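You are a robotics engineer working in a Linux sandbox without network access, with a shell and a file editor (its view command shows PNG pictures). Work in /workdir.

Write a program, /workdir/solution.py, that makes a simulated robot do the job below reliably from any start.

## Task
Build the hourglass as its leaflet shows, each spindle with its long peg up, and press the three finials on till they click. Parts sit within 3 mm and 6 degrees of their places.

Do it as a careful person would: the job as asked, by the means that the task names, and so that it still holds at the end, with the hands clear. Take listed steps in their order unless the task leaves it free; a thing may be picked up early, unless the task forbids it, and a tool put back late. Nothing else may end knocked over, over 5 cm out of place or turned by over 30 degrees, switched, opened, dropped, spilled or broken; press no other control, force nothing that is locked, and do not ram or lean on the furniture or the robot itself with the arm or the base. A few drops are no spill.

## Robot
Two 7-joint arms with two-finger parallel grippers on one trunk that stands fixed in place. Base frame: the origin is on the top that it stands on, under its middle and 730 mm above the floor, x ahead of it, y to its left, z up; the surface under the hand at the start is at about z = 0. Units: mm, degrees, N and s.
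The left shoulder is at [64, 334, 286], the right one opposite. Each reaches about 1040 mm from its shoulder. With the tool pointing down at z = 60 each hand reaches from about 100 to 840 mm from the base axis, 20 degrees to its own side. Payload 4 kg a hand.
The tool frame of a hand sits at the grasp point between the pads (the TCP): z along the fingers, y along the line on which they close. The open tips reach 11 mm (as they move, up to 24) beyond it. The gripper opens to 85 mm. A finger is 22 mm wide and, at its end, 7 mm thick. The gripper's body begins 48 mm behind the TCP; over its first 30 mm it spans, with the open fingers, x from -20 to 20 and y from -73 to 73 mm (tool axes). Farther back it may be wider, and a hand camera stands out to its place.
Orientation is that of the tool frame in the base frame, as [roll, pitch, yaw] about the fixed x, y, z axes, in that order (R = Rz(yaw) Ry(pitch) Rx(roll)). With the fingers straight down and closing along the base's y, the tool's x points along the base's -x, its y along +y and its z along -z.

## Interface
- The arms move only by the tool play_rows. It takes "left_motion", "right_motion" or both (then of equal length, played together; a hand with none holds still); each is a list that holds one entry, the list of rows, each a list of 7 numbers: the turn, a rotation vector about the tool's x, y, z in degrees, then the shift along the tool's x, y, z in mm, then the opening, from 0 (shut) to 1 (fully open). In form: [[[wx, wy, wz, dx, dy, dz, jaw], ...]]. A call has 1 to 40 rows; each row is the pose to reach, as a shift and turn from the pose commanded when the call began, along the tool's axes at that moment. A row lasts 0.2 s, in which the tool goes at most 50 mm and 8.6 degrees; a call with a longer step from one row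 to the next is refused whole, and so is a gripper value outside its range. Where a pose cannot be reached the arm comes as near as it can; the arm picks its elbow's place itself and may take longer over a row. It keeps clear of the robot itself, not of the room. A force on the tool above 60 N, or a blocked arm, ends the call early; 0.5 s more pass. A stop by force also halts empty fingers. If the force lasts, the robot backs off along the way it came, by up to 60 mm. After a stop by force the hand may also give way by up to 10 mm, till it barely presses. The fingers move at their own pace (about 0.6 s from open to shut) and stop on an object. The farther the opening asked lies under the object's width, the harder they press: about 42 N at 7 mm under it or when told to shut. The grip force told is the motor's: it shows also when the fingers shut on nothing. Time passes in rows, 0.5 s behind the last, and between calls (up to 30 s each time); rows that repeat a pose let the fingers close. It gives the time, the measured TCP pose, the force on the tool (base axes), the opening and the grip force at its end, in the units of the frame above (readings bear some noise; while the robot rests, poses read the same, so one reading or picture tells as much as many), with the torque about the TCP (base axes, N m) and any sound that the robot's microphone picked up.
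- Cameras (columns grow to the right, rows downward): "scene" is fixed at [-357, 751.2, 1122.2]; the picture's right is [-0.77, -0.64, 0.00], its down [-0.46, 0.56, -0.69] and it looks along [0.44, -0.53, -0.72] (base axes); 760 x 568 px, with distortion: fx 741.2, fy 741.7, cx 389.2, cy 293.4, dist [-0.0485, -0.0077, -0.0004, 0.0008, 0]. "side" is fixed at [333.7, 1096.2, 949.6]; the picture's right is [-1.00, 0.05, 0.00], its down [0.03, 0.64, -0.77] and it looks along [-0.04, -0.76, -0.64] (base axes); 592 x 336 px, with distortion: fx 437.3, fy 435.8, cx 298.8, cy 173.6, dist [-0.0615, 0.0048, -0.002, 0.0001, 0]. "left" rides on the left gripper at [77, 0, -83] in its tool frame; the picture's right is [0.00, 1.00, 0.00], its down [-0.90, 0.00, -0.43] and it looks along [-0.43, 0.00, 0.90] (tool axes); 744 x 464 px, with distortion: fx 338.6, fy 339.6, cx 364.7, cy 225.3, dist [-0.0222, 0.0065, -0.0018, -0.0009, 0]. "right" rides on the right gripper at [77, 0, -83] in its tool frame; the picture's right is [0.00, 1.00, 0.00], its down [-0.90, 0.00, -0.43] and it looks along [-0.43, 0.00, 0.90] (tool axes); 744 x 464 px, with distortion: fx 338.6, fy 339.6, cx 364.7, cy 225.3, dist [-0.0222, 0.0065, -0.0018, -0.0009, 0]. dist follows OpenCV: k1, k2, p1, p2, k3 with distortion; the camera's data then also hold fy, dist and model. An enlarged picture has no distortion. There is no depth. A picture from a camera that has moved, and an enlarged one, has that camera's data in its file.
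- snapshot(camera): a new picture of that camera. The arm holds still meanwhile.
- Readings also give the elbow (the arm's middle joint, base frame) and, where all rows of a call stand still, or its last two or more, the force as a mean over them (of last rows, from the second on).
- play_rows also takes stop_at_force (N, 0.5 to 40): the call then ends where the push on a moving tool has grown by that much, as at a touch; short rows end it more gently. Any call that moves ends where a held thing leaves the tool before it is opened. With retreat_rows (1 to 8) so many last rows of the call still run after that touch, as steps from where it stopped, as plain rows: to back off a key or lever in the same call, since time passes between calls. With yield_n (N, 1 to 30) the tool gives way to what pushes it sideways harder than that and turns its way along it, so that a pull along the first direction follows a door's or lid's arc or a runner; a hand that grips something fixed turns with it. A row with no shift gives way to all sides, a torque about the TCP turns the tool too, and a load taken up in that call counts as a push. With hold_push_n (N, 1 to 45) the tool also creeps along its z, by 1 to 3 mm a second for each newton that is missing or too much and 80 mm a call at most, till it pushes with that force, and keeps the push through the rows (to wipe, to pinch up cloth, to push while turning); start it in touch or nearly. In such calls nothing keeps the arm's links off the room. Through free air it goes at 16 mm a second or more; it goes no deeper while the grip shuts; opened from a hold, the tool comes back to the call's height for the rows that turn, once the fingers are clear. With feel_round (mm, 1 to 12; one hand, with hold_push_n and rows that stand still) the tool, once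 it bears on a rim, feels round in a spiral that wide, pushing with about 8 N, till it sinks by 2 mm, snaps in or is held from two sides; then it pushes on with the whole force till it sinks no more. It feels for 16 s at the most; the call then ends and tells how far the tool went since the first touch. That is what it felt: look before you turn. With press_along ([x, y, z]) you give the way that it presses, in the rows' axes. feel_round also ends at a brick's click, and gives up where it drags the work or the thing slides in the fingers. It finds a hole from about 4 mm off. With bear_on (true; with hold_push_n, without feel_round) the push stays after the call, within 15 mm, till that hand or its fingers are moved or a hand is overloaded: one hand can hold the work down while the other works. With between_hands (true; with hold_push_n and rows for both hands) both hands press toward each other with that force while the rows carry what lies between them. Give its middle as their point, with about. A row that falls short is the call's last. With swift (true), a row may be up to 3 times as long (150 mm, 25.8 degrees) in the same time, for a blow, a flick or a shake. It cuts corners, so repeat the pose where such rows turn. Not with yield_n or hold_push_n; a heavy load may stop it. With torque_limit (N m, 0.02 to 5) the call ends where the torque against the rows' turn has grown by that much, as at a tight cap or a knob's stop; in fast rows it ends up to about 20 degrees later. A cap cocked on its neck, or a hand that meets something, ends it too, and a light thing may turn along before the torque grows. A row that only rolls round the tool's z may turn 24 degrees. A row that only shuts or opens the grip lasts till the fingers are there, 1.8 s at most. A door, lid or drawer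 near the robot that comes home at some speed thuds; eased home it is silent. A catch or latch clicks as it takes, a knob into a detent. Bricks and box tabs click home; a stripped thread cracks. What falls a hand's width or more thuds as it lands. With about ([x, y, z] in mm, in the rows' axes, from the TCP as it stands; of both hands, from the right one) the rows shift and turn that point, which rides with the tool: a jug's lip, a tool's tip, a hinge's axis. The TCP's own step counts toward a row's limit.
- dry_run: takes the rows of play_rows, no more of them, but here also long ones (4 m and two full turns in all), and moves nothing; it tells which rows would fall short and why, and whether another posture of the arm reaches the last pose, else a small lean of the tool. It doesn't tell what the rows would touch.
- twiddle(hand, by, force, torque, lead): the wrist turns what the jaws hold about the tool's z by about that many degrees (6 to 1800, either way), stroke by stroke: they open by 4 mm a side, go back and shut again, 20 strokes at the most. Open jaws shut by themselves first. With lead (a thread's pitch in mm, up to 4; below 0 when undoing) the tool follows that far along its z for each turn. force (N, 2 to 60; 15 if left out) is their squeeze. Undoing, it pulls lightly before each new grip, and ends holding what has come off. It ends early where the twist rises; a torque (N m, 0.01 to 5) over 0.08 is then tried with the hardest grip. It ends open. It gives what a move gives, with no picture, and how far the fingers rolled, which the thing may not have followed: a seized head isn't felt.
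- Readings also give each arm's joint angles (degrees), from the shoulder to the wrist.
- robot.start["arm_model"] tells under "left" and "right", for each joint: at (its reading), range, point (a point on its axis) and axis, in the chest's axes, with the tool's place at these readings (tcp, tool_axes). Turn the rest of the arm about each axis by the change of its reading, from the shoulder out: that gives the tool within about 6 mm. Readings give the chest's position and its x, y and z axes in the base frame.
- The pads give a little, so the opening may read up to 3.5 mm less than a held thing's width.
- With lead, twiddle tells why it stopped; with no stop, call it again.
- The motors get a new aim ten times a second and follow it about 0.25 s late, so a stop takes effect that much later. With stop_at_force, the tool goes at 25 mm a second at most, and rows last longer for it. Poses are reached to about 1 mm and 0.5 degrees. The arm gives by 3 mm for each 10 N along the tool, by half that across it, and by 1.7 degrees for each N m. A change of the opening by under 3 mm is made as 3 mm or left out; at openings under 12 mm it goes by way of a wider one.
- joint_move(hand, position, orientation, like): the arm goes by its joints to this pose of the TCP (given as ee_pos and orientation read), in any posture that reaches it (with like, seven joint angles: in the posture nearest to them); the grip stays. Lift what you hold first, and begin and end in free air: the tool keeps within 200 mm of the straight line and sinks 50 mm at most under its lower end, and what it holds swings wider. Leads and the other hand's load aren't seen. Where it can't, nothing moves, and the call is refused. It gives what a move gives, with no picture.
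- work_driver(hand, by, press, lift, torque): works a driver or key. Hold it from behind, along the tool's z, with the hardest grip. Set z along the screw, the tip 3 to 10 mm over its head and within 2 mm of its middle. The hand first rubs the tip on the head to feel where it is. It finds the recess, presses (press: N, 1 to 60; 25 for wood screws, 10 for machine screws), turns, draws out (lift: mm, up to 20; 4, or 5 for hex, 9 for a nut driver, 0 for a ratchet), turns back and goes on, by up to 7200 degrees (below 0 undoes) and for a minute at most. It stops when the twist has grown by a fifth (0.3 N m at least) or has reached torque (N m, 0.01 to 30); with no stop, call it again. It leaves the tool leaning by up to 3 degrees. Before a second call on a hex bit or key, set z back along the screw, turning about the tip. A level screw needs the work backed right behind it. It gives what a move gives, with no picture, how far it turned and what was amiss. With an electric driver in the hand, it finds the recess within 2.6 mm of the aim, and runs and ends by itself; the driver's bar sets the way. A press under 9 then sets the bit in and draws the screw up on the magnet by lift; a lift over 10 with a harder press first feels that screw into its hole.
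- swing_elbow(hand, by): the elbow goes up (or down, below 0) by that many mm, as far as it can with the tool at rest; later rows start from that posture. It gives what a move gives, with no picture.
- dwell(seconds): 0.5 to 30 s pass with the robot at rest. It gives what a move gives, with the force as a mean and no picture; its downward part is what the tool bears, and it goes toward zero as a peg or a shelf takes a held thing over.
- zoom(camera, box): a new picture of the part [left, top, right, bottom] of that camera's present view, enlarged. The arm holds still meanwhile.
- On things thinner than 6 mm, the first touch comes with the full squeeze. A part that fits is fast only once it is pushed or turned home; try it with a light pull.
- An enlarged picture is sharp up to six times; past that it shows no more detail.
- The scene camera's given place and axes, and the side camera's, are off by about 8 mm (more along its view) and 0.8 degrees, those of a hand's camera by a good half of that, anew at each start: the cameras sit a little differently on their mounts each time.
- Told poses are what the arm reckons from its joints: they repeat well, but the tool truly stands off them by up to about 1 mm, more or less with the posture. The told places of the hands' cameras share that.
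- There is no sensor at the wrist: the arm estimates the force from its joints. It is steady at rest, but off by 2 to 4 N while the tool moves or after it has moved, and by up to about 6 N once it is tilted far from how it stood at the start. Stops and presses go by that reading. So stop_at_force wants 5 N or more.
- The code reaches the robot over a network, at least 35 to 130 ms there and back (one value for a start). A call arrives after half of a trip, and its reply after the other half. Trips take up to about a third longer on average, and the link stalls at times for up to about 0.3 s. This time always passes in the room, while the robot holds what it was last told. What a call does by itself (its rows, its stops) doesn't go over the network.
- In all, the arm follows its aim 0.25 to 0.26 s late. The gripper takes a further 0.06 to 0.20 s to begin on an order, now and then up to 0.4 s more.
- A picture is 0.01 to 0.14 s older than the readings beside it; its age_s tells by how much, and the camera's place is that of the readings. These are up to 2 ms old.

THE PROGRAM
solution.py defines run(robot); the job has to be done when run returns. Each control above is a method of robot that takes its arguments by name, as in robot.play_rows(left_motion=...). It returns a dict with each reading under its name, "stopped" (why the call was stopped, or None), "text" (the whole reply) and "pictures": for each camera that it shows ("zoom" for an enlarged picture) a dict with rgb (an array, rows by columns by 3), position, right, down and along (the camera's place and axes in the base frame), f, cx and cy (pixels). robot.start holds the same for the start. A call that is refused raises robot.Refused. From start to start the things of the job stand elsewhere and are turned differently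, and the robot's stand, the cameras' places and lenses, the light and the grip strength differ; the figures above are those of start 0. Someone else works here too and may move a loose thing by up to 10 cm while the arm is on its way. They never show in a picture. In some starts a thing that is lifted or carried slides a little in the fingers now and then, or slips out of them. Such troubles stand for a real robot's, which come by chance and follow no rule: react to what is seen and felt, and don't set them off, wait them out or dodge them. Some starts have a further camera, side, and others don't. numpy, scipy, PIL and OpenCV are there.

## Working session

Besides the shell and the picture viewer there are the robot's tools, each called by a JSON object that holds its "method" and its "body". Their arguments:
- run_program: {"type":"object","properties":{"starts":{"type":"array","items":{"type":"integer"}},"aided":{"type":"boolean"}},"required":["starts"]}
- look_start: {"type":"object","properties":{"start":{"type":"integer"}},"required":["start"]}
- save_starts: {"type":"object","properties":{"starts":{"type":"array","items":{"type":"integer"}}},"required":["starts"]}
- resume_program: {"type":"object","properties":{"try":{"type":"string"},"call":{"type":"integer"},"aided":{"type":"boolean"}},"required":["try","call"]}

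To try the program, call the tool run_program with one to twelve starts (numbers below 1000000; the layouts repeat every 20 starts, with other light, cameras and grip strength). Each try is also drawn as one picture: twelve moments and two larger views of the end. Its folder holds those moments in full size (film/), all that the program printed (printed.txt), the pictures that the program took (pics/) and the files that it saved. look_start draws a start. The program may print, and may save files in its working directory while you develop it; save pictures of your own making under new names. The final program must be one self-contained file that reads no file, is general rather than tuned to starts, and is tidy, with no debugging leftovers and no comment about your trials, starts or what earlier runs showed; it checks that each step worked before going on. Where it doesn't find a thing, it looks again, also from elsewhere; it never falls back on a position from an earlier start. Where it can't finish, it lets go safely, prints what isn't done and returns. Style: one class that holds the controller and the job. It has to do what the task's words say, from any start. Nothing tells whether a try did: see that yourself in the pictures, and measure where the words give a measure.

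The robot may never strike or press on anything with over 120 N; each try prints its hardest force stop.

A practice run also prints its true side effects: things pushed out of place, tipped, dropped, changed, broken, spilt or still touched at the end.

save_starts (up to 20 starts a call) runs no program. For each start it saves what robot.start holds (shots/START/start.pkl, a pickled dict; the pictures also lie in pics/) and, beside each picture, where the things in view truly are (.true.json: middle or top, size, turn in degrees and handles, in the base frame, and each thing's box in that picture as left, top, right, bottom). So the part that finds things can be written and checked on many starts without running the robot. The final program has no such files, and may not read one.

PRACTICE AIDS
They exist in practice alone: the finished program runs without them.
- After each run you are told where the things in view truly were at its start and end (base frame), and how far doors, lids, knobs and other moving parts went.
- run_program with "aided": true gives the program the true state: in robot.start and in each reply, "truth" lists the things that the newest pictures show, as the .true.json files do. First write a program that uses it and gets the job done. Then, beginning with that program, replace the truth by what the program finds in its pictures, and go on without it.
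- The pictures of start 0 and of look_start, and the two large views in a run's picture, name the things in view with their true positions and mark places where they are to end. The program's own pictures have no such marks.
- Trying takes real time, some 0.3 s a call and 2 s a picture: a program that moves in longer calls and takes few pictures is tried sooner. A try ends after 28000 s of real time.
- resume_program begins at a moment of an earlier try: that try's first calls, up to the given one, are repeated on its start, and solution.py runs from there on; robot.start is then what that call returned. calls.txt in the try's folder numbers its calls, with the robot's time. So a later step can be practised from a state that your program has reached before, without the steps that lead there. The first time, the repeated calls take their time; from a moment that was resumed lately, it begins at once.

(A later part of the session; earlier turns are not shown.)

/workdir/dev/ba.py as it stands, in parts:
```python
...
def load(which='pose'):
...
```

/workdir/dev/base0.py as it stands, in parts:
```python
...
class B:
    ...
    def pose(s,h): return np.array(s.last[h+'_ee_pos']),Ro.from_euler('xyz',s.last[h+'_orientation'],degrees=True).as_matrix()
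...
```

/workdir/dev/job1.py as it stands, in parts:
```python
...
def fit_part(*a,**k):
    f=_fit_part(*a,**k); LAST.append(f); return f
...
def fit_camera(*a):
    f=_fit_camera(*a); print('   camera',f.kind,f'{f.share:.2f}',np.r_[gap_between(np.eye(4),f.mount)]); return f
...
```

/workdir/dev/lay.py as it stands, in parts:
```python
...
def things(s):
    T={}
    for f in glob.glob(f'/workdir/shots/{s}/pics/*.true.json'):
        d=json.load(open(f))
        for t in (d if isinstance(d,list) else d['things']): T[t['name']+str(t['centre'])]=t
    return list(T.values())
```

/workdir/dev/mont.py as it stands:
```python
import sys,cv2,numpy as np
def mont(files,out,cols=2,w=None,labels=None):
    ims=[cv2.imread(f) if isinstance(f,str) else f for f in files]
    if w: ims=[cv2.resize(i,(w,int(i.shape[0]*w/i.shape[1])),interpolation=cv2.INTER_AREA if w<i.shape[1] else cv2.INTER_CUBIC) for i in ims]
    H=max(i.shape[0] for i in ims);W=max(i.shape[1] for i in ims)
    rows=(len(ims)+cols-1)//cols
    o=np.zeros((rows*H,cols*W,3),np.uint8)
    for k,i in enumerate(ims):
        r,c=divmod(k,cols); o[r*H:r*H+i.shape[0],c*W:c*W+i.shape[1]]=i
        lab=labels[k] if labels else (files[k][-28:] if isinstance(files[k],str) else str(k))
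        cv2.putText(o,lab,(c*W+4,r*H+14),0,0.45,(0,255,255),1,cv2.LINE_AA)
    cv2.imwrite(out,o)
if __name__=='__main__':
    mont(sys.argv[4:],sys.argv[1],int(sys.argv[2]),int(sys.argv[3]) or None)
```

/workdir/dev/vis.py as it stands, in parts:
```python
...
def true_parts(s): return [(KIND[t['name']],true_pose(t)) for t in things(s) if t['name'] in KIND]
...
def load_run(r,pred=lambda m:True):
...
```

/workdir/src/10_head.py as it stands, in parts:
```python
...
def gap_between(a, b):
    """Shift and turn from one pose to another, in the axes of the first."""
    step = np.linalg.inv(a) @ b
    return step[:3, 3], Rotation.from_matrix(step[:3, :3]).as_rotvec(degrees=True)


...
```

View /workdir/runs/011_start0/film.png

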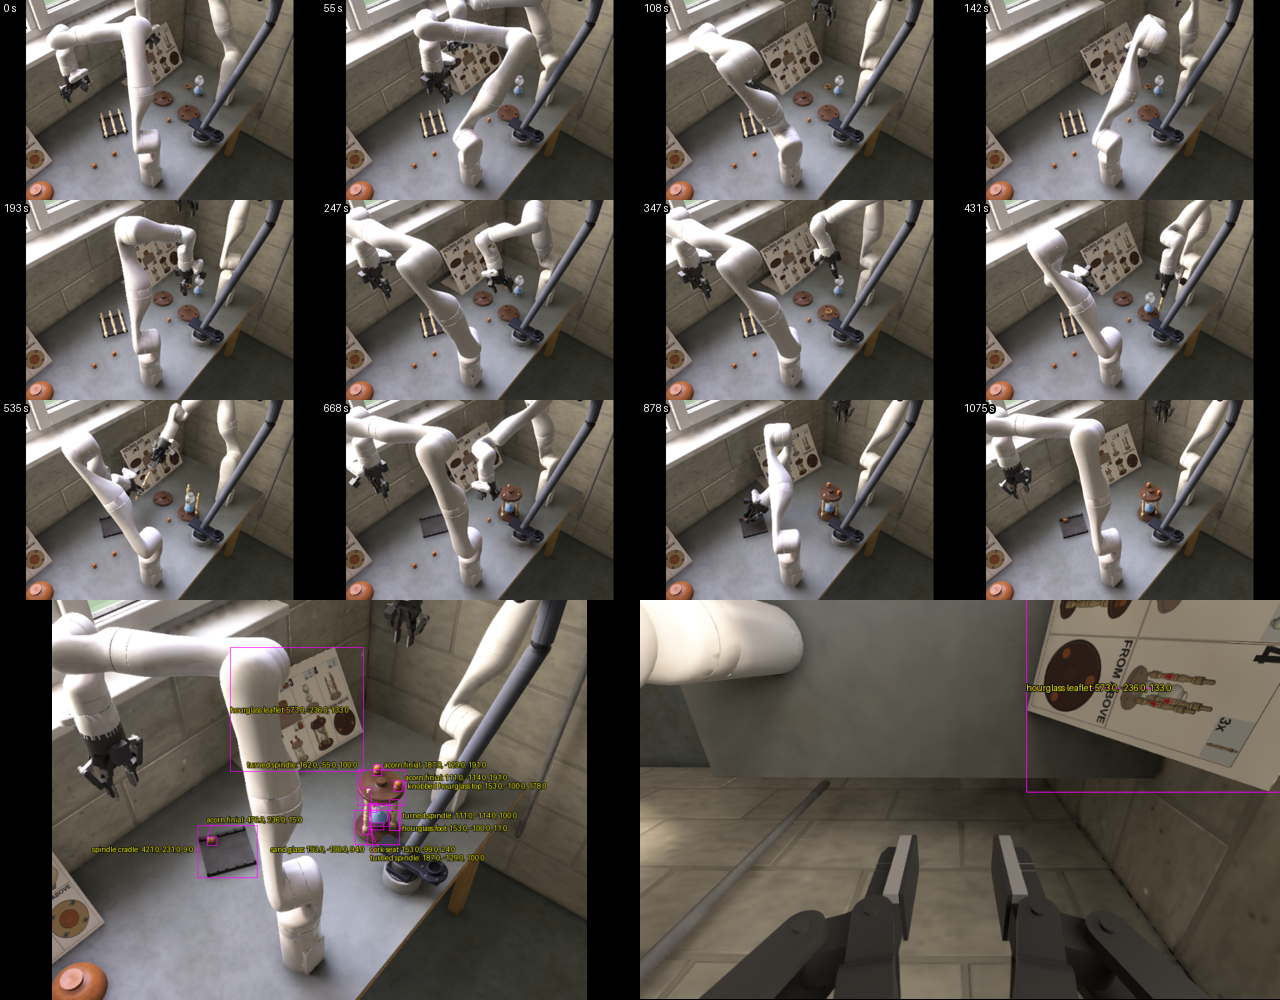

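```bash
cd /workdir && ls runs/011_start0 runs/011_start0/pics | head -30; ls runs/011_start0/pics/*.png | wc -l; head -5 runs/011_start0/calls.txt; sed -n 1,110p runs/011_start0/log.txt | cut -c1-170
```

```text
runs/011_start0:
calls.txt
film
film.png
log.txt
meta.pkl
pics
printed.txt
solution.py

runs/011_start0/pics:
000_left.json
000_left.png
000_right.json
000_right.png
000_scene.json
000_scene.png
000_side.json
000_side.png
010_left.json
010_left.png
012_left.json
012_left.png
014_left.json
014_left.png
021_right.json
021_right.png
023_right.json
023_right.png
025_right.json
101
1 1.2 s play_rows
2 2.6 s play_rows
3 3.8 s play_rows
4 4.7 s play_rows
5 8.8 s joint_move
  #1 play_ l t1 [442.3, 304.9, 296.9] F [-0.3, 1.6, -0.3] w 85.1 
  #2 play_ l t3 [442.6, 304.3, 350.2] F [-0.2, 0.2, -0.8] w 85.1 
  #3 play_ r t4 [391.9, -75.0, 329.9] F [0.9, 1.1, 0.9] w 85.1 
  #4 play_ r t5 [392.7, -74.9, 350.5] F [-0.6, 0.8, -1.1] w 85.1 
  #5 joint l t9 [421.2, 178.2, 411.5] F [-0.8, 1.4, 1.3] w 85.1 
  #6 joint l t19 [454.1, 225.3, 372.0] F [-0.8, -0.4, 0.2] w 85.1 
  #7 play_ l t20 [454.2, 225.4, 372.1] F [-0.9, -0.3, 0.3] w 85.1 
  #9 play_ l t22 [477.4, 264.2, 379.3] F [-1.9, -0.8, 0.5] w 85.1 
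  #11 play_ l t23 [438.1, 283.8, 390.2] F [-1.2, 1.0, -0.2] w 85.1 
   noted spindle 1 [430.07 233.6   28.25] off [7.4 4.6 7.2] yaw -0.1 tilt 90.1/90
   noted spindle 2 [403.63 191.29  28.14] off [7.  4.3 7.1] yaw -0.1 tilt 90.1/90
   noted spindle 3 [456.58 275.89  28.47] off [6.9 3.9 7.5] yaw -0.1 tilt 90.1/90
   noted finial 4 [213.    14.93  17.11] off [5.  5.9 4.1] tilt 0.1/0
   noted top 5 [354.14 -84.31  22.82] off [11.2 17.8 14.8] yaw 6.8 tilt 1.2/0
   noted finial 6 [311.7  471.34  12.5 ] off [ 6.7  7.3 -0.5] tilt 0.0/0
   noted finial 7 [288.15 360.8   16.32] off [7.1 5.8 3.3] tilt 0.2/0
> park left
  #13 joint l t42 [240.0, 299.7, 400.0] F [-2.4, -1.1, 0.5] w 85.1 
  #14 joint r t46 [290.4, 96.0, 364.4] F [-2.1, 0.3, 1.2] w 85.1 
  #15 joint r t55 [405.8, -21.0, 376.0] F [-0.9, 0.1, 0.0] w 85.1 
  #16 play_ r t56 [405.8, -21.1, 375.9] F [-0.9, 0.1, 0.0] w 85.1 
  #18 play_ r t57 [427.9, 17.0, 369.0] F [-0.4, -0.5, -0.4] w 85.1 
  #20 play_ r t58 [389.7, 40.1, 373.2] F [-0.9, 0.2, -0.6] w 85.1 
   noted glass 8 [ 204.17 -269.66   72.  ] off [-1.8  1.3  0. ] tilt 0.0/0
   noted foot 9 [ 149.38 -100.25   11.  ] off [-3.6 -0.3  0. ] yaw -0.2 tilt 0.0/0
   noted seat 10 [ 286.   -280.09    7.  ] off [-2.   0.9  0. ] tilt 0.0/0
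> park left
> park right
  #22 joint r t78 [330.2, -199.9, 400.1] F [0.5, 1.1, -0.3] w 85.1 
  #23 joint l t80 [339.5, 102.2, 366.2] F [-0.1, 0.6, 0.9] w 85.1 
  #24 play_ l t81 [339.4, 102.4, 366.4] F [-0.1, 0.5, 1.2] w 85.1 
  #26 play_ l t82 [383.4, 102.4, 374.8] F [-1.7, -0.1, 2.2] w 85.1 
  #28 play_ l t84 [381.5, 146.9, 381.7] F [0.7, 0.2, 1.0] w 85.1 
  #30 joint r t89 [196.5, -70.9, 371.6] F [0.0, 0.3, 0.2] w 85.1 
  #31 play_ r t90 [197.0, -71.8, 371.6] F [1.1, 1.2, 0.8] w 85.1 
  #33 play_ r t91 [175.1, -110.2, 378.5] F [0.0, 1.7, 2.0] w 85.1 
  #35 play_ r t93 [213.1, -130.6, 389.8] F [-0.4, 1.1, -0.2] w 85.1 
  #37 joint l t99 [249.5, 233.1, 363.5] F [-0.1, 2.0, 1.7] w 85.1 
  #38 play_ l t100 [249.6, 232.9, 363.6] F [0.1, 1.9, 1.9] w 85.1 
  #40 play_ l t101 [290.3, 232.0, 344.9] F [-0.4, 1.3, 1.4] w 85.1 
  #42 play_ l t102 [293.1, 276.6, 351.5] F [-0.6, -0.1, 1.7] w 85.1 
  #44 joint r t108 [363.9, -283.6, 431.8] F [0.8, 2.1, 0.9] w 85.1 
  #45 joint r t111 [356.6, -530.8, 483.2] F [-0.8, 0.0, -1.3] w 85.1 
  #46 play_ r t112 [357.3, -530.0, 483.3] F [0.0, 0.8, -1.0] w 85.1 
  #48 play_ r t113 [334.4, -491.9, 477.7] F [0.6, -1.2, 0.7] w 85.1 
  #50 play_ r t114 [296.0, -512.5, 487.4] F [0.0, 0.7, -1.5] w 85.1 
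  #52 joint l t120 [398.7, 437.3, 386.7] F [-1.8, -0.7, 1.4] w 85.1 
  #53 play_ l t120 [398.7, 436.7, 386.5] F [-0.9, -1.2, 1.4] w 85.1 
  #55 play_ l t122 [421.3, 476.0, 381.2] F [-2.2, -0.3, 1.3] w 85.1 
  #57 play_ l t123 [384.5, 497.8, 397.4] F [0.2, -0.4, 1.7] w 85.1 
> calibrate left
  #59 joint l t131 [468.2, 164.4, 411.2] F [-1.3, 0.1, 1.4] w 85.1 
  #60 joint l t136 [319.0, -116.3, 164.4] F [-2.1, 0.9, 1.2] w 85.1 
  #61 play_ l t137 [319.2, -116.3, 164.6] F [-2.2, 0.9, 1.3] w 85.1 
  #63 joint l t142 [301.5, -119.3, 220.2] F [-0.9, 0.1, 1.1] w 85.1 
  #64 play_ l t142 [301.7, -119.2, 220.2] F [-0.9, 0.2, 1.0] w 85.1 
  #66 joint l t148 [335.9, -60.3, 169.6] F [-2.1, -1.0, 0.9] w 85.1 
  #67 play_ l t149 [335.8, -60.5, 169.4] F [-2.0, -1.1, 1.0] w 85.1 
  #69 joint l t155 [367.9, -65.6, 228.3] F [-0.8, 0.3, 0.6] w 85.1 
  #70 play_ l t156 [367.8, -65.6, 228.1] F [-1.0, 0.5, 0.6] w 85.1 
   camera foot 0.24 [ 12.72  13.06 -10.76   2.23  -2.42  -0.83]
   camera top 0.25 [ 9.77 12.21 -8.59  2.06 -1.7  -0.46]
> park right
  #72 joint r t164 [440.1, -429.7, 399.2] F [-0.8, -0.2, 0.1] w 85.1 
  #73 joint l t167 [150.1, -131.7, 156.9] F [-0.3, 1.8, 1.3] w 85.1 
  #74 play_ l t168 [150.3, -131.6, 157.1] F [-0.3, 1.8, 1.3] w 85.1 
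  #76 joint l t181 [124.6, -108.5, 215.9] F [-1.0, -1.5, 1.8] w 85.1 
  #77 play_ l t182 [124.5, -108.5, 215.9] F [-1.1, -1.4, 1.8] w 85.1 
  #79 joint l t186 [130.7, -76.8, 157.2] F [-0.1, 0.9, 1.4] w 85.1 
  #80 play_ l t186 [130.9, -76.7, 157.2] F [0.1, 0.9, 1.4] w 85.1 
  #82 joint l t193 [162.4, -81.9, 216.4] F [-0.4, -1.3, 0.3] w 85.1 
  #83 play_ l t194 [162.4, -81.9, 216.4] F [-0.5, -1.4, 0.4] w 85.1 
   camera foot 0.73 [ 5.81  2.7   7.78  0.2   0.27 -0.13]
   camera top 0.66 [ 3.84  0.89 13.62  0.24  0.77 -0.42]
> calibrate right
  #85 joint r t202 [347.0, -132.9, 162.8] F [0.9, 0.4, 0.8] w 85.1 
  #86 play_ r t203 [347.4, -132.9, 162.9] F [1.0, 0.4, 1.0] w 85.1 
  #88 joint r t210 [348.9, -101.4, 276.9] F [-1.6, -1.3, -1.0] w 85.1 
  #89 play_ r t210 [348.9, -101.4, 276.9] F [-1.5, -1.4, -0.8] w 85.1 
> park left
  #91 joint l t216 [187.8, 141.8, 220.4] F [-0.1, 2.2, 0.0] w 85.1 
  #92 joint l t219 [439.7, 430.3, 400.2] F [-0.8, -0.8, -0.3] w 85.1 
  #93 joint r t223 [319.8, -52.3, 164.3] F [1.4, 0.2, 0.0] w 85.1 
  #94 play_ r t223 [319.5, -52.3, 164.3] F [1.5, 0.2, 0.0] w 85.1 
  #96 joint r t228 [403.6, -102.0, 222.4] F [-1.3, 2.2, 0.7] w 85.1 
  #97 play_ r t228 [403.4, -101.9, 222.5] F [-1.4, 2.2, 0.7] w 85.1 
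   camera foot 0.25 [  1.02  -6.88 -23.75  -2.29   0.05   0.01]
   camera top 0.26 [ -0.54  -6.17 -23.82  -2.05   0.38  -0.53]
  #99 joint r t247 [207.4, -107.0, 148.1] F [0.8, 2.4, -0.1] w 85.1 
  #100 play_ r t247 [207.6, -107.0, 148.1] F [0.8, 2.4, -0.2] w 85.1 
  #102 joint r t258 [125.9, -57.0, 210.8] F [-0.1, 0.1, 1.2] w 85.1 
  #103 play_ r t258 [125.9, -57.0, 210.8] F [-0.1, 0.2, 1.1] w 85.1 
  #105 joint r t261 [132.1, -75.7, 156.7] F [-1.0, 0.4, 1.8] w 85.1 
  #106 play_ r t262 [132.1, -75.6, 156.8] F [-0.8, 0.6, 1.8] w 85.1 
  #108 joint r t276 [172.9, -93.6, 215.9] F [-0.7, 0.8, -0.9] w 85.1 
  #109 play_ r t276 [172.9, -93.6, 215.9] F [-0.5, 0.7, -1.1] w 85.1 
   camera foot 0.65 [-1.23 -1.96 -0.09  0.1  -0.15  0.2 ]
   camera top 0.58 [ 5.33 -4.99  5.86 -0.15 -1.7   1.71]
   noted spindle 11 [395.86 185.26  21.  ] off [-0.8 -1.7  0. ] yaw 0.2 tilt 90.0/90
   noted spindle 12 [424.32 229.23  21.  ] off [1.7 0.3 0. ] yaw 0.1 tilt 90.0/90
   noted spindle 13 [450.7  271.62  21.  ] off [ 1.1 -0.4  0. ] yaw 0.1 tilt 90.0/90
   noted glass 14 [ 206.82 -268.42   72.  ] off [0.8 2.6 0. ] tilt 0.0/0
   noted foot 15 [152.   -99.65  14.81] off [-1.   0.4  3.8] yaw -0.0 tilt 0.5/0
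   noted top 16 [ 341.53 -103.6     8.  ] off [-1.5 -1.6  0. ] yaw -1.9 tilt 0.0/0
   noted seat 17 [ 291.86 -280.95    7.  ] off [3.9 0.  0. ] tilt 0.0/0
   noted finial 18 [208.09   9.5   12.5 ] off [ 0.1  0.5 -0.5] tilt 0.0/0
   noted finial 19 [307.08 461.97  12.5 ] off [ 2.1 -2.  -0.5] tilt 0.0/0
   noted finial 20 [283.48 353.34  12.5 ] off [ 2.5 -1.7 -0.5] tilt 0.0/0
> fetch seat
> take right seat 17
```

```bash
cd /workdir && sed -n 110,345p runs/011_start0/log.txt | grep -v 'PART\|HOSTS\|PLACED\|lowered' | cut -c1-190 | sed 's/, / /g'
```

```text
> take right seat 17
  #111 joint r t313 [294.3 -280.0 106.1] F [0.4 0.7 1.0] w 85.1 
  #112 play_ r t314 [294.4 -280.0 106.1] F [0.4 0.9 1.1] w 56.0 
  #114 play_ r t315 [290.0 -279.1 106.2] F [0.6 2.6 0.5] w 56.0 
  #115 play_ r t318 [290.1 -278.8 56.0] F [-0.3 0.5 0.7] w 56.0 
  #116 play_ r t318 [290.2 -278.8 56.0] F [-0.5 1.0 1.2] w 56.0 
  #117 play_ r t321 [290.4 -279.6 31.5] F [0.1 0.4 1.5] w 56.0 
  #118 play_ r t322 [290.4 -279.6 31.7] F [0.0 0.5 1.7] w 37.6 
  #119 play_ r t324 [290.2 -279.6 87.0] F [1.1 1.8 -0.8] w 37.6 
> insert right
  #120 joint r t326 [245.1 -171.8 114.6] F [-0.3 0.0 1.0] w 37.6 
  #121 joint r t328 [152.6 -97.1 82.8] F [0.5 -0.2 0.2] w 37.6 
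  #122 play_ r t329 [152.5 -97.0 82.8] F [-1.0 0.0 0.6] w 37.6 
   LOAD seat share 0.80 best 0.80 n 312 moved [-0.71 -0.44  1.54] 0.2 off [-0.9 -1.6 -1.2] tilt 0.7/1
  #125 play_ r t331 [153.8 -97.3 59.5] F [0.0 1.7 0.1] w 37.6 
  #126 play_ r t332 [153.6 -97.6 59.4] F [-0.1 1.4 0.0] w 37.6 
  #127 play_ r t334 [153.7 -96.9 48.6] F [-1.5 0.4 6.4] w 37.6 
  #128 play_ r t335 [153.6 -97.1 47.4] F [-1.1 1.0 0.0] w 50.4 
  #129 play_ r t337 [154.0 -97.1 122.7] F [-0.8 1.1 0.5] w 50.4 
> fetch glass
> take right glass 14
  #131 joint r t347 [208.4 -223.7 202.2] F [-1.5 1.8 0.1] w 50.4 
  #132 joint r t349 [207.9 -268.1 189.8] F [-0.7 2.1 0.5] w 50.4 
  #133 play_ r t350 [207.9 -268.0 189.8] F [-0.7 2.1 0.5] w 71.6 
  #135 play_ r t351 [205.6 -270.9 188.7] F [-1.1 1.8 0.5] w 71.6 
  #136 play_ r t354 [206.2 -270.3 139.6] F [-1.2 1.2 0.8] w 71.6 
  #137 play_ r t355 [206.1 -270.3 139.7] F [-1.0 1.2 1.0] w 71.6 
  #138 play_ r t357 [206.3 -271.2 114.1] F [-0.6 1.5 1.0] w 71.6 
  #139 play_ r t359 [206.3 -271.2 114.4] F [-0.4 1.6 0.7] w 53.6 
  #140 play_ r t360 [205.9 -271.5 169.7] F [0.0 2.6 -2.0] w 53.6 
> insert right
  #141 joint r t362 [153.3 -100.5 169.4] F [0.0 2.0 -0.3] w 53.6 
  #142 play_ r t363 [153.6 -100.7 169.6] F [-0.1 2.0 -0.2] w 53.6 
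   LOAD glass share 0.57 best 0.57 n 608 moved [-0.06 -0.47  0.82] 0.2 off [-0.9 -0.3 -0.5] tilt 0.4/0
  #145 play_ r t365 [153.5 -98.8 151.5] F [0.0 1.1 -1.5] w 53.6 
  #146 play_ r t366 [153.6 -99.0 151.2] F [-0.1 1.3 -1.8] w 53.6 
  #147 play_ r t368 [153.1 -99.5 136.2] F [-0.4 0.0 0.9] w 53.6 ["stopped in row 6 (right hand): the force on the tool changed by as much as was asked; the commanded pose now lies on the
  #148 play_ r t370 [153.1 -99.5 136.1] F [-0.5 0.4 0.3] w 65.9 
  #149 play_ r t371 [154.1 -99.0 211.9] F [-0.2 0.9 0.4] w 65.9 
> fetch spindle
> take left spindle 11
  #151 joint l t379 [389.2 188.8 112.4] F [-0.9 2.2 1.1] w 85.1 
  #152 play_ l t381 [389.4 188.8 112.4] F [-0.9 2.0 1.1] w 35.5 
  #154 play_ l t383 [389.9 191.0 112.7] F [-0.2 1.9 0.9] w 35.5 
  #155 play_ l t386 [391.3 189.7 62.7] F [-2.7 0.3 -0.8] w 35.5 
  #156 play_ l t386 [390.5 190.4 62.5] F [-2.3 0.2 -0.4] w 35.5 
  #157 play_ l t389 [389.7 189.8 38.0] F [-1.9 1.2 1.2] w 35.5 
  #158 play_ l t391 [389.8 189.8 38.1] F [-1.4 1.0 1.4] w 16.3 
  #159 play_ l t392 [389.9 189.9 93.2] F [-1.8 0.3 0.7] w 16.3 
> hand_over left
  #160 joint l t396 [530.7 125.7 130.8] F [-2.1 1.2 1.9] w 16.3 
   REFUSED joint_move it found no way there; nothing moved
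  #161 joint l t398 [530.5 75.7 153.3] F [-0.5 -1.9 2.4] w 16.3 
  #162 joint l t399 [488.0 42.5 160.3] F [0.3 0.8 0.7] w 16.3 
  #163 joint l t401 [409.6 17.7 136.3] F [0.0 0.3 2.5] w 16.3 
  #164 joint r t404 [410.4 -103.5 233.2] F [0.7 -0.6 1.9] w 65.9 
  #165 play_ r t405 [410.2 -103.2 233.1] F [1.4 1.4 1.6] w 40.1 
   LOAD spindle share 0.81 best 0.81 n 553 moved [-3.85 -0.32  2.83] 0.3 off [ 0.1 -1.4 -1.7] tilt 45.4/46
  #167 play_ r t406 [410.1 -93.4 217.2] F [1.5 0.4 1.3] w 40.1 
  #168 play_ r t409 [410.7 -53.0 178.1] F [1.9 -0.6 1.1] w 40.1 
  #169 play_ r t411 [410.6 -52.3 179.2] F [1.9 -0.5 1.7] w 17.7 
  #170 play_ l t413 [409.9 17.7 136.3] F [0.0 0.2 2.9] w 40.5 
  #171 play_ l t414 [410.1 67.3 186.1] F [0.2 0.7 1.0] w 40.5 
> insert right
  #172 joint r t418 [131.8 -53.1 292.6] F [-0.7 0.9 0.8] w 17.7 
  #173 joint r t421 [85.1 -121.9 204.0] F [-0.8 0.7 1.4] w 17.7 
  #174 play_ r t422 [85.1 -121.8 203.9] F [-0.7 0.9 1.3] w 17.7 
   LOAD spindle share 0.48 best 0.56 n 569 moved [-7.2  -0.47  0.51] 5.2 off [ 0.9 -1.  -5. ] tilt 5.2/5
  #177 play_ r t433 [109.6 -115.5 184.6] F [0.2 1.4 0.4] w 17.7 
  #178 play_ r t434 [109.5 -115.4 184.6] F [0.1 1.6 0.4] w 17.7 
  #179 play_ r t436 [109.0 -115.5 165.1] F [0.3 0.5 0.4] w 17.7 
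  #180 play_ r t438 [108.9 -115.4 165.3] F [0.1 0.4 1.3] w 29.3 
  #181 play_ r t439 [108.1 -115.3 241.1] F [0.3 0.5 -0.2] w 29.3 
> fetch spindle
> take left spindle 12
  #183 joint l t444 [574.6 148.2 170.1] F [-1.3 -2.0 2.4] w 40.5 
  #184 joint l t447 [417.9 233.0 112.1] F [-0.6 0.7 1.8] w 40.5 
  #185 play_ l t448 [418.0 233.0 112.0] F [-0.5 0.9 1.7] w 35.1 
  #187 play_ l t451 [416.4 233.2 113.1] F [-0.4 0.0 2.0] w 35.1 
  #188 play_ l t453 [416.7 232.9 62.9] F [-1.1 1.1 0.2] w 35.1 
  #189 play_ l t454 [416.7 232.6 62.8] F [-0.6 1.4 -0.3] w 35.1 
  #190 play_ l t456 [416.1 233.2 37.7] F [-2.1 -0.3 1.2] w 35.1 
  #191 play_ l t458 [417.0 232.5 37.8] F [-1.7 0.4 1.8] w 16.3 
  #192 play_ l t460 [416.6 232.8 93.1] F [-2.3 0.3 -1.0] w 16.3 
> hand_over left
  #193 joint l t464 [533.0 130.5 112.9] F [-1.6 -0.8 1.8] w 16.3 
   REFUSED joint_move it found no way there; nothing moved
  #194 joint l t465 [502.1 57.2 130.3] F [-1.3 -0.2 3.3] w 16.3 
  #195 joint l t467 [409.7 16.9 136.8] F [0.2 -0.2 0.8] w 16.3 
  #196 joint r t473 [410.5 -103.6 263.6] F [0.8 1.1 0.7] w 29.3 
  #197 joint r t474 [409.6 -103.4 232.9] F [0.9 0.7 1.2] w 29.3 
  #198 play_ r t475 [409.7 -103.2 233.1] F [1.5 1.0 0.6] w 40.1 
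   LOAD spindle share 0.74 best 0.74 n 537 moved [-0.43 -0.33  2.17] 0.2 off [ 0.4 -1.4 -1.7] tilt 45.3/45
  #200 play_ r t476 [410.5 -94.3 220.5] F [1.3 1.0 1.3] w 40.1 
  #201 play_ r t479 [410.3 -54.8 181.5] F [1.6 0.6 0.8] w 40.1 
  #202 play_ r t481 [410.7 -55.0 182.0] F [0.7 1.3 1.2] w 17.7 
  #203 play_ l t483 [410.4 16.6 136.5] F [0.1 -0.4 0.8] w 40.1 
  #204 play_ l t484 [409.5 66.3 186.6] F [0.1 -0.2 1.9] w 40.1 
> insert right
  #205 joint r t491 [320.2 -75.6 231.9] F [1.1 0.3 0.3] w 17.7 
  #206 joint r t494 [205.1 -148.2 204.3] F [1.0 1.2 0.9] w 17.7 
  #207 play_ r t495 [205.2 -148.1 204.5] F [1.1 1.3 1.1] w 17.7 
   LOAD spindle share 0.72 best 0.72 n 572 moved [-1.72 -0.72  2.12] 0.9 off [-1.4  0.5 -2.4] tilt 1.1/1
  #210 play_ r t497 [189.0 -131.4 186.1] F [0.3 0.6 1.1] w 17.7 
  #211 play_ r t498 [189.6 -131.8 186.3] F [-0.1 0.5 1.5] w 17.7 
  #212 play_ r t500 [189.4 -131.3 167.4] F [-0.4 0.4 1.9] w 17.7 
  #213 play_ r t502 [189.3 -131.3 167.4] F [-0.5 0.7 1.0] w 29.3 
  #214 play_ r t503 [189.3 -131.6 243.1] F [0.4 -0.3 -0.3] w 29.3 
> fetch spindle
> take left spindle 13
  #216 joint l t508 [595.0 183.7 170.4] F [-1.1 -0.5 -0.3] w 40.1 
  #217 joint l t511 [444.4 276.0 112.9] F [-1.7 1.6 0.6] w 40.1 
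  #218 play_ l t512 [444.4 275.8 112.8] F [-1.7 1.1 0.5] w 35.1 
  #220 play_ l t514 [443.0 275.4 112.6] F [-1.8 1.6 0.0] w 35.1 
  #221 play_ l t516 [443.0 275.3 62.6] F [-0.8 0.8 1.9] w 35.1 
  #222 play_ l t517 [442.9 275.3 62.6] F [-1.0 1.0 1.9] w 35.1 
  #223 play_ l t520 [442.0 275.7 37.8] F [-1.4 1.1 1.9] w 35.1 
  #224 play_ l t521 [442.1 275.7 38.0] F [-1.3 1.3 2.3] w 16.3 
  #225 play_ l t523 [442.6 275.5 93.1] F [-1.7 -0.4 -0.9] w 16.3 
> hand_over left
  #226 joint l t527 [559.4 163.3 113.2] F [-0.9 -1.0 1.2] w 16.3 
   REFUSED joint_move it found no way there; nothing moved
  #227 joint l t529 [515.9 72.1 128.8] F [-1.1 0.1 2.1] w 16.3 
  #228 joint l t531 [409.8 18.0 136.3] F [-0.1 1.9 1.5] w 16.3 
  #229 joint r t534 [410.6 -103.8 263.5] F [1.3 2.0 0.7] w 29.3 
  #230 joint r t535 [410.2 -103.3 232.9] F [2.0 -0.1 1.6] w 29.3 
  #231 play_ r t536 [410.1 -103.3 233.4] F [2.6 0.5 0.7] w 40.5 
   LOAD spindle share 0.77 best 0.77 n 534 moved [-0.52 -0.34  1.89] 0.1 off [ 0.4 -1.5 -1.4] tilt 45.1/45
  #233 play_ r t537 [410.7 -94.2 220.6] F [2.0 1.2 0.6] w 40.5 
  #234 play_ r t540 [411.0 -54.4 181.9] F [1.3 1.0 2.0] w 40.5 
  #235 play_ r t542 [410.9 -54.5 182.7] F [1.0 1.6 2.1] w 17.7 
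  #236 play_ l t544 [410.0 17.6 135.9] F [0.1 1.8 1.7] w 40.1 
  #237 play_ l t545 [409.3 67.3 186.0] F [-0.3 -0.3 2.8] w 40.1 
> insert right
  #238 joint r t554 [183.0 -31.2 245.6] F [-0.7 2.0 0.8] w 17.7 
  #239 joint r t556 [166.5 -30.9 204.2] F [-0.1 0.7 0.6] w 17.7 
  #240 play_ r t557 [166.5 -30.9 204.1] F [-0.3 1.3 0.0] w 17.7 
   LOAD spindle share 0.72 best 0.72 n 566 moved [-0.6   0.17  2.7 ] 0.9 off [-0.4 -1.3 -2.3] tilt 0.9/1
  #243 play_ r t560 [161.8 -54.9 187.0] F [0.4 2.2 0.6] w 17.7 
  #244 play_ r t560 [161.6 -54.1 187.2] F [0.3 2.2 0.2] w 17.7 
  #245 play_ r t562 [161.9 -54.5 168.4] F [0.2 0.7 1.7] w 17.7 
  #246 play_ r t564 [161.8 -54.5 167.3] F [0.5 0.9 2.3] w 29.6 
  #247 play_ r t566 [161.3 -54.1 243.3] F [-0.3 1.0 0.2] w 29.6 
> fetch top
> take right top 16
  #249 joint r t570 [208.5 -51.8 244.4] F [0.7 1.6 -0.1] w 29.6 
  #250 joint r t572 [341.1 -104.1 117.0] F [1.1 1.1 1.4] w 29.6 
  #251 play_ r t573 [341.2 -104.1 117.1] F [0.8 0.6 1.5] w 45.6 
  #253 play_ r t575 [343.4 -101.8 117.4] F [0.5 0.9 0.1] w 45.6 
  #254 play_ r t578 [342.0 -102.1 67.6] F [-0.9 1.3 1.8] w 45.6 
  #255 play_ r t579 [342.9 -101.6 66.7] F [0.8 1.4 1.4] w 45.6 
  #256 play_ r t581 [342.7 -102.3 42.7] F [-1.2 1.0 1.7] w 45.6 
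  #257 play_ r t583 [342.6 -102.4 42.7] F [-0.4 0.8 1.5] w 27.9 
Setback at the top: the top has slipped out of the right hand.
> fetch top
> search top
> park left
  #258 joint l t588 [617.5 205.5 190.1] F [-1.8 -1.0 2.0] w 40.1 
  #259 joint l t591 [582.0 388.5 161.9] F [-2.1 -0.3 0.4] w 40.1 
  #260 joint l t595 [439.7 430.0 400.2] F [-1.2 0.4 0.1] w 40.1 
> park right
  #261 joint r t599 [439.9 -430.4 400.6] F [0.2 1.5 -0.6] w 0.0 
  #262 joint r t606 [434.8 -200.4 351.7] F [1.0 0.5 -0.7] w 0.0 
  #263 play_ r t607 [434.8 -200.5 351.7] F [1.1 0.2 -0.9] w 85.1 
  #265 play_ r t608 [389.0 -201.1 357.6] F [-0.2 2.8 0.3] w 85.1 
  #267 play_ r t610 [391.1 -246.7 360.0] F [-0.1 1.8 0.1] w 85.1 
   noted top 21 [ 341.01 -101.44    8.  ] off [0.  0.6 0. ] yaw -0.2 tilt 0.0/0
> fetch top
> take right top 21
  #269 joint r t627 [340.9 -101.7 116.9] F [-0.4 1.2 0.7] w 85.1 
  #270 play_ r t628 [340.8 -101.5 117.1] F [-0.4 2.0 1.8] w 46.0 
  #272 play_ r t630 [341.0 -103.1 117.2] F [-0.6 2.4 0.7] w 46.0 
  #273 play_ r t632 [339.8 -101.8 67.8] F [-0.4 0.0 0.3] w 46.0 
  #274 play_ r t633 [340.7 -103.3 66.9] F [-0.3 0.8 0.9] w 46.0 
  #275 play_ r t636 [340.6 -102.4 42.4] F [-0.6 0.6 1.3] w 46.0 
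  #276 play_ r t637 [340.6 -102.4 42.3] F [-1.3 1.0 0.4] w 27.2 
  #277 play_ r t639 [339.7 -102.6 98.0] F [-0.5 1.0 -1.4] w 27.2 
> insert right
  #278 joint r t642 [264.2 -98.2 286.6] F [0.2 1.3 -1.7] w 27.2 
  #279 joint r t643 [186.0 -129.0 254.7] F [0.6 1.9 -1.2] w 27.2 
  #280 play_ r t644 [186.8 -128.7 255.1] F [1.2 1.8 -1.6] w 27.2 
   LOAD top share 0.79 best 0.79 n 410 moved [-0.71 -0.46  1.37] 0.2 off [ 0.1 -1.6 -1.6] yaw -0.9 tilt 0.2/0
  #283 play_ r t648 [153.1 -99.1 236.6] F [0.1 0.8 0.0] w 27.2 
  #284 play_ r t648 [153.3 -100.7 236.0] F [-0.6 -0.2 -1.2] w 27.2 
  #285 play_ r t651 [154.2 -99.3 204.4] F [-0.9 0.8 5.5] w 27.2 
  #286 play_ r t653 [153.4 -99.7 202.5] F [-0.1 1.6 2.0] w 39.5 
  #287 play_ r t655 [154.3 -99.2 277.9] F [-0.6 2.0 0.3] w 39.5 
> fetch finial
> take right finial 18
  #289 joint r t668 [207.5 12.2 202.5] F [-1.3 0.9 1.4] w 39.5 
  #290 joint r t670 [207.5 12.0 102.5] F [-0.9 1.8 1.7] w 39.5 
  #291 play_ r t670 [207.5 12.2 102.9] F [-0.9 1.7 1.4] w 39.5 
  #293 play_ r t672 [206.5 11.5 102.9] F [0.1 -0.1 -0.4] w 39.5 
  #294 play_ r t674 [206.8 11.1 52.6] F [-1.5 0.7 0.0] w 39.5 
  #295 play_ r t675 [207.6 11.8 52.9] F [-1.1 0.5 -0.1] w 39.5 
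  #296 play_ r t678 [206.5 11.3 27.6] F [0.0 0.1 1.6] w 39.5 
```

```bash
cd /workdir && python - <<'EOF'
import pickle,glob,os
m=pickle.load(open('runs/011_start0/meta.pkl','rb'))
last=None
for x in m:
    for t in x['truth'] or []:
        if 'leaflet' in t['name'] and t['centre']!=last: last=t['centre']; print(x['n'],x['tag'],t['name'],t['centre'],t['yaw'],t['size'])
fs=sorted(glob.glob('runs/011_start0/pics/*.png'),key=lambda f:int(os.path.basename(f).split('_')[0]))
t0=os.path.getmtime(fs[0])
print([(os.path.basename(f)[:3],round(os.path.getmtime(f)-t0)) for f in fs])
EOF
```

```text
8  hourglass leaflet [558.0, -257.0, 133.0] -89.0 [420.0, 193.0, 265.0]
313 take chuck leaflet [584.0, 790.0, 133.0] -90.0 [420.0, 193.0, 265.0]
324 take hourglass leaflet [558.0, -257.0, 133.0] -89.0 [420.0, 193.0, 265.0]
357 take hourglass leaflet [573.0, -236.0, 133.0] -98.0 [420.0, 193.0, 265.0]
[('000', 0), ('000', 0), ('000', 0), ('000', 0), ('010', 0), ('012', 0), ('014', 0), ('021', 0), ('023', 0), ('025', 0), ('030', 0), ('032', 0), ('035', 0), ('039', 0), ('041', 0), ('043', 0), ('047', 0), ('049', 0), ('051', 0), ('056', 0), ('058', 0), ('061', 0), ('065', 0), ('067', 0), ('069', 0), ('074', 0), ('078', 0), ('082', 0), ('085', 0), ('090', 0), ('094', 0), ('097', 0), ('101', 0), ('104', 0), ('108', 0), ('114', 0), ('118', 0), ('122', 0), ('125', 0), ('129', 0), ('133', 0), ('137', 0), ('147', 0), ('148', 0), ('155', 0), ('160', 0), ('169', 0), ('170', 0), ('177', 0), ('180', 0), ('195', 0), ('205', 0), ('206', 0), ('213', 0), ('217', 0), ('232', 0), ('242', 0), ('243', 0), ('249', 0), ('254', 0), ('269', 0), ('278', 0), ('279', 0), ('286', 0), ('290', 0), ('304', 0), ('306', 0), ('308', 0), ('312', 0), ('322', 0), ('323', 0), ('329', 0), ('334', 0), ('344', 0), ('345', 0), ('356',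 0), ('368', 0), ('379', 0), ('380', 0), ('393', 0), ('395', 0), ('397', 0), ('403', 0), ('412', 0), ('421', 0), ('431', 0), ('440', 0), ('449', 0), ('459', 0), ('468', 0), ('477', 0), ('487', 0), ('496', 0), ('505', 0), ('514', 0), ('524', 0), ('533', 0), ('542', 0), ('551', 0), ('561', 0), ('570', 0)]
```

```bash
cd /workdir && sed -n 345,425p runs/011_start0/log.txt | grep -v 'PART\|HOSTS\|PLACED\|lowered' | cut -c1-250 | sed 's/, / /g'; grep -n ' #25[678] ' -A1 runs/011_start0/log.txt | head; sed -n 256,262p runs/011_start0/calls.txt
```

```text
  #297 play_ r t680 [206.3 11.3 27.9] F [-0.4 1.0 2.0] w 22.0 
  #298 play_ r t681 [206.1 12.0 83.0] F [0.0 0.1 0.5] w 22.0 
> insert right
  #299 joint r t684 [179.3 -9.3 287.6] F [-0.5 1.2 -0.1] w 21.7 
  #300 joint r t686 [123.2 -118.3 240.2] F [-0.8 1.1 1.3] w 21.7 
  #301 play_ r t687 [123.3 -118.0 240.2] F [-0.6 0.8 0.9] w 21.7 
   LOAD finial share 0.78 best 0.78 n 150 moved [-0.12 -0.44  1.61] 0.6 off [ 1.5 -1.1 -1.7] tilt 0.4/0
  #304 play_ r t690 [107.6 -114.8 221.6] F [-0.4 1.0 0.4] w 21.7 
  #305 play_ r t691 [108.2 -114.1 221.7] F [0.4 0.8 1.0] w 21.7 
  #306 play_ r t692 [108.1 -114.0 207.0] F [0.0 0.2 9.5] w 21.7 
  #307 play_ r t694 [108.2 -113.6 206.8] F [-0.7 0.0 13.8] w 21.7 
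  #308 play_ r t696 [107.8 -112.6 203.9] F [0.1 -1.8 25.4] w 21.7 ['heard: snap']
  #309 play_ r t697 [107.9 -113.7 202.5] F [-0.1 0.8 6.7] w 33.6 
  #310 play_ r t698 [108.1 -115.2 275.9] F [-0.5 1.3 -0.6] w 33.6 
> fetch finial
> take left finial 19
  #311 joint l t706 [309.8 463.0 102.8] F [-0.2 0.8 0.9] w 40.1 
  #312 play_ l t707 [309.9 463.2 102.6] F [-0.4 0.8 0.8] w 40.1 
  #314 play_ l t708 [308.1 465.6 102.7] F [-0.3 0.4 1.5] w 40.1 
  #315 play_ l t711 [306.7 465.4 53.1] F [0.2 0.0 2.4] w 40.1 
  #316 play_ l t712 [308.2 465.1 53.1] F [0.5 0.4 2.0] w 40.1 
  #317 play_ l t714 [307.5 465.1 27.2] F [-0.9 0.6 1.8] w 40.1 
  #318 play_ l t716 [307.6 465.1 27.4] F [-0.7 0.5 1.7] w 22.0 
  #319 play_ l t717 [307.7 465.5 82.4] F [-0.9 0.1 1.0] w 22.0 
> insert left
> park right
  #320 joint r t720 [278.1 -203.6 368.3] F [-1.2 0.8 0.8] w 33.6 
  #321 joint r t722 [330.0 -430.1 399.9] F [-1.4 1.1 0.9] w 33.6 
Setback at the finial: the finial has slipped out of the left hand.
> fetch finial
> take left finial 20
  #322 joint l t730 [286.1 354.0 102.8] F [-2.2 2.1 0.6] w 0.0 
  #323 play_ l t731 [286.3 353.9 102.8] F [-2.4 2.1 0.5] w 40.1 
  #325 play_ l t732 [285.1 355.0 102.4] F [-2.0 2.2 1.1] w 40.1 
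  #326 play_ l t735 [284.7 354.8 53.5] F [-1.7 1.1 0.8] w 40.1 
  #327 play_ l t736 [284.9 354.6 52.3] F [-2.0 -0.4 0.1] w 40.1 
  #328 play_ l t738 [284.7 355.8 28.3] F [-2.6 1.2 1.1] w 40.1 
  #329 play_ l t740 [284.7 355.9 28.3] F [-2.5 1.3 1.3] w 21.7 
  #330 play_ l t741 [284.8 355.6 83.8] F [-2.2 0.1 1.2] w 21.3 
> insert left
  #331 joint l t744 [363.0 121.4 174.8] F [-0.7 2.0 -0.5] w 21.3 
  #332 joint l t746 [178.7 -122.6 240.4] F [-2.5 0.8 0.5] w 21.3 
  #333 play_ l t747 [179.1 -122.4 240.5] F [-2.4 0.7 0.6] w 21.3 
   LOAD finial share 0.85 best 0.85 n 154 moved [-0.4  -0.22  2.02] 0.4 off [-0.7  0.2 -2.2] tilt 0.4/0
  #336 play_ l t750 [190.4 -131.8 221.6] F [-0.6 1.0 1.2] w 21.3 
  #337 play_ l t751 [190.2 -131.9 222.9] F [-0.8 1.1 0.2] w 21.3 
  #338 play_ l t753 [190.5 -132.3 207.8] F [-1.5 1.3 7.0] w 21.3 
  #339 play_ l t754 [190.9 -132.8 207.5] F [-1.9 1.7 15.3] w 21.3 
  #340 play_ l t756 [191.4 -134.2 203.8] F [-0.4 1.6 22.5] w 21.3 ['heard: snap']
  #341 play_ l t758 [191.3 -132.2 202.6] F [-0.3 0.3 13.6] w 30.8 
  #342 play_ l t760 [190.6 -132.0 270.1] F [-2.1 2.0 0.9] w 33.2 
> fetch finial
> search finial
> park left
  #343 joint l t762 [443.4 110.1 340.6] F [-1.4 0.3 -0.2] w 33.2 
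  #344 joint l t765 [440.0 430.7 400.3] F [-1.0 0.6 -0.2] w 33.2 
> park right
  #345 joint r t766 [330.1 -429.9 400.0] F [-1.4 1.1 1.0] w 33.6 
  #346 joint l t774 [423.8 269.2 370.5] F [0.4 0.6 2.3] w 33.2 
  #347 play_ l t775 [423.5 269.1 370.6] F [-0.4 -0.7 1.2] w 85.1 
  #349 play_ l t776 [468.5 267.7 364.4] F [-1.2 1.6 1.7] w 85.1 
  #351 play_ l t778 [468.6 313.5 367.9] F [-1.2 0.5 0.1] w 85.1 
   noted finial 22 [477.93 233.33  11.  ] off [ 0.9 -1.7 -4. ] tilt 90.0/96
> fetch finial
> take left finial 22
  #353 joint l t791 [491.6 -31.2 267.2] F [-0.3 2.4 1.5] w 85.1 
  #354 joint l t796 [602.1 72.0 149.4] F [-2.4 -1.3 1.4] w 85.1 
  #355 joint l t798 [468.9 222.0 101.8] F [-2.9 1.6 0.5] w 85.1 
  #356 play_ l t799 [469.0 221.9 101.6] F [-2.7 1.8 0.4] w 40.1 
  #358 play_ l t801 [469.6 224.9 101.7] F [-2.3 1.0 0.8] w 40.1 
  #359 play_ l t804 [468.7 224.1 51.5] F [-2.7 1.2 1.0] w 40.1 
292:  #256 play_ r t581 [342.7, -102.3, 42.7] F [-1.2, 1.0, 1.7] w 45.6 
293-   lowered, left [ 0.09 -0.28  0.4 ]
294:  #257 play_ r t583 [342.6, -102.4, 42.7] F [-0.4, 0.8, 1.5] w 27.9 
295-Setback at the top: the top has slipped out of the right hand.
--
299:  #258 joint l t588 [617.5, 205.5, 190.1] F [-1.8, -1.0, 2.0] w 40.1 
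300-  #259 joint l t591 [582.0, 388.5, 161.9] F [-2.1, -0.3, 0.4] w 40.1 
256 581.1 s play_rows
257 582.9 s play_rows
258 584.3 s play_rows
259 588.0 s joint_move
260 590.8 s joint_move
261 594.8 s joint_move
262 598.8 s joint_move
```

```bash
cd /workdir && export OMP_NUM_THREADS=1 && cat > dev/t1.py <<'EOF'
from vis import *
r='runs/011_start0'
V=load_run(r,lambda m:m['tag']=='calibrate')
print([(v.m['n'],v.m['hand'],round(v.lens[0,0])) for v in V])
tp=dict(true_parts(0))
for name,vs in (('left',V[4:8]),('right',V[12:16])):
  for sc in (0.98,0.99,1,1.01,1.02):
    ws=[SimpleNamespace(**vars(v)|{'lens':v.lens*np.array([[sc,1,1],[1,sc,1],[1,1,1]])}) for v in vs]
    f=S.fit_camera(ws,'foot',tp['foot'])
    ws=[SimpleNamespace(**vars(v)|{'pose':v.pose@f.mount}) for v in ws]
    g=S.fit_part(ws,'foot',f.pose,(8,8,.02,.02,.02,4),reach=2,camera_slack=(4,4,8,.6,.6,.6))
    print(name,sc,f'{f.share:.3f} {g.share:.3f}',np.r_[S.gap_between(np.eye(4),f.mount)],np.r_[S.gap_between(np.eye(4),f.mount@g.mount)],g.pose[:3,3]-tp['foot'][:3,3])
for t in things(0): print(t)
EOF
python dev/t1.py | cut -c1-260
```

```text
[(62, 'left', 624), (65, 'left', 786), (68, 'left', 626), (71, 'left', 787), (75, 'left', 619), (78, 'left', 779), (81, 'left', 619), (84, 'left', 782), (87, 'right', 624), (90, 'right', 918), (95, 'right', 623), (98, 'right', 783), (101, 'right', 621), (104, 
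   camera foot 0.71 [ 5.29  1.74 12.5  -0.    0.4  -0.21]
left 0.98 0.713 0.717 [ 5.29  1.74 12.5  -0.    0.4  -0.21] [ 5.37  1.59 12.42 -0.03  0.38 -0.2 ] [-0.21 -0.12 -0.  ]
   camera foot 0.73 [ 5.72  2.12 10.11  0.09  0.34 -0.43]
left 0.99 0.728 0.732 [ 5.72  2.12 10.11  0.09  0.34 -0.43] [ 5.76  1.99 10.06  0.06  0.35 -0.51] [-0.21 -0.1   0.  ]
   camera foot 0.74 [ 5.88  2.63  7.77  0.2   0.33 -0.53]
left 1 0.737 0.740 [ 5.88  2.63  7.77  0.2   0.33 -0.53] [ 5.92  2.55  7.76  0.19  0.35 -0.68] [-0.21 -0.09  0.  ]
   camera foot 0.73 [ 6.02  3.25  5.53  0.34  0.32 -0.68]
left 1.01 0.735 0.739 [ 6.02  3.25  5.53  0.34  0.32 -0.68] [ 6.08  3.22  5.52  0.34  0.35 -0.87] [-0.22 -0.09  0.  ]
   camera foot 0.73 [ 6.14  3.96  3.3   0.5   0.31 -0.78]
left 1.02 0.731 0.732 [ 6.14  3.96  3.3   0.5   0.31 -0.78] [ 6.18  3.9   3.31  0.49  0.35 -0.99] [-0.21 -0.09  0.  ]
   camera foot 0.64 [-0.96 -2.78  4.76 -0.07 -0.21  0.14]
right 0.98 0.636 0.642 [-0.96 -2.78  4.76 -0.07 -0.21  0.14] [-0.86 -3.01  4.69 -0.12 -0.23  0.17] [-0.47 -0.1  -0.01]
   camera foot 0.65 [-1.09 -2.46  2.32 -0.   -0.19  0.23]
right 0.99 0.648 0.651 [-1.09 -2.46  2.32 -0.   -0.19  0.23] [-1.07 -2.53  2.3  -0.02 -0.19  0.2 ] [-0.47 -0.11 -0.01]
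   camera foot 0.65 [-1.23 -1.95 -0.09  0.1  -0.16  0.23]
right 1 0.653 0.654 [-1.23 -1.95 -0.09  0.1  -0.16  0.23] [-1.21 -2.05 -0.12  0.08 -0.16  0.22] [-0.45 -0.1  -0.01]
   camera foot 0.65 [-1.33 -1.49 -2.53  0.2  -0.15  0.3 ]
right 1.01 0.651 0.653 [-1.33 -1.49 -2.53  0.2  -0.15  0.3 ] [-1.31 -1.54 -2.54  0.19 -0.14  0.26] [-0.43 -0.09 -0.01]
   camera foot 0.64 [-1.44 -1.01 -4.95  0.3  -0.14  0.39]
right 1.02 0.644 0.644 [-1.44 -1.01 -4.95  0.3  -0.14  0.39] [-1.42 -0.98 -4.96  0.3  -0.14  0.38] [-0.4  -0.09 -0.01]
{'name': 'hourglass foot', 'centre': [153.0, -100.0, 11.0], 'size': [122.0, 122.0, 22.0], 'yaw': -11.0, 'tilt': 0, 'foot_top_z': [0.0, 22.0]}
{'name': 'cork seat', 'centre': [288.0, -281.0, 7.0], 'size': [37.0, 37.0, 14.0], 'yaw': 142.0, 'tilt': 0, 'foot_top_z': [0.0, 14.0]}
{'name': 'sand glass', 'centre': [206.0, -271.0, 72.0], 'size': [53.0, 53.0, 144.0], 'yaw': -70.0, 'tilt': 0, 'foot_top_z': [0.0, 144.0]}
{'name': 'knobbed hourglass top', 'centre': [343.0, -102.0, 16.0], 'size': [122.0, 122.0, 32.0], 'yaw': -147.0, 'tilt': 0, 'foot_top_z': [0.0, 32.0]}
{'name': 'turned spindle', 'centre': [456.0, 268.0, 21.0], 'size': [18.0, 18.0, 177.0], 'yaw': -122.0, 'tilt': 90, 'foot_top_z': [12.0, 30.0], 'box': [240, 8, 332, 184]}
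{'name': 'turned spindle', 'centre': [429.0, 225.0, 21.0], 'size': [18.0, 18.0, 177.0], 'yaw': -122.0, 'tilt': 90, 'foot_top_z': [12.0, 30.0], 'box': [193, -19, 279, 160]}
{'name': 'turned spindle', 'centre': [403.0, 183.0, 21.0], 'size': [18.0, 18.0, 177.0], 'yaw': -122.0, 'tilt': 90, 'foot_top_z': [12.0, 30.0], 'box': [143, -19, 212, 133]}
{'name': 'acorn finial', 'centre': [281.0, 355.0, 13.0], 'size': [21.0, 21.0, 25.0], 'yaw': 73.0, 'tilt': 0, 'foot_top_z': [0.0, 25.0]}
{'name': 'acorn finial', 'centre': [305.0, 464.0, 13.0], 'size': [21.0, 21.0, 25.0], 'yaw': -13.0, 'tilt': 0, 'foot_top_z': [0.0, 25.0]}
{'name': 'acorn finial', 'centre': [208.0, 9.0, 13.0], 'size': [21.0, 21.0, 25.0], 'yaw': -36.0, 'tilt': 0, 'foot_top_z': [0.0, 25.0]}
{'name': 'hourglass leaflet', 'centre': [558.0, -257.0, 133.0], 'size': [420.0, 193.0, 265.0], 'yaw': -89.0, 'tilt': 0, 'foot_top_z': [0.0, 265.0], 'box': [-25, 110, 51, 271]}
{'name': 'spindle cradle', 'centre': [423.0, 229.0, 9.0], 'size': [134.0, 136.0, 17.0], 'yaw': -122.0, 'tilt': 0, 'foot_top_z': [0.0, 17.0], 'box': [143, -19, 339, 166]}
```

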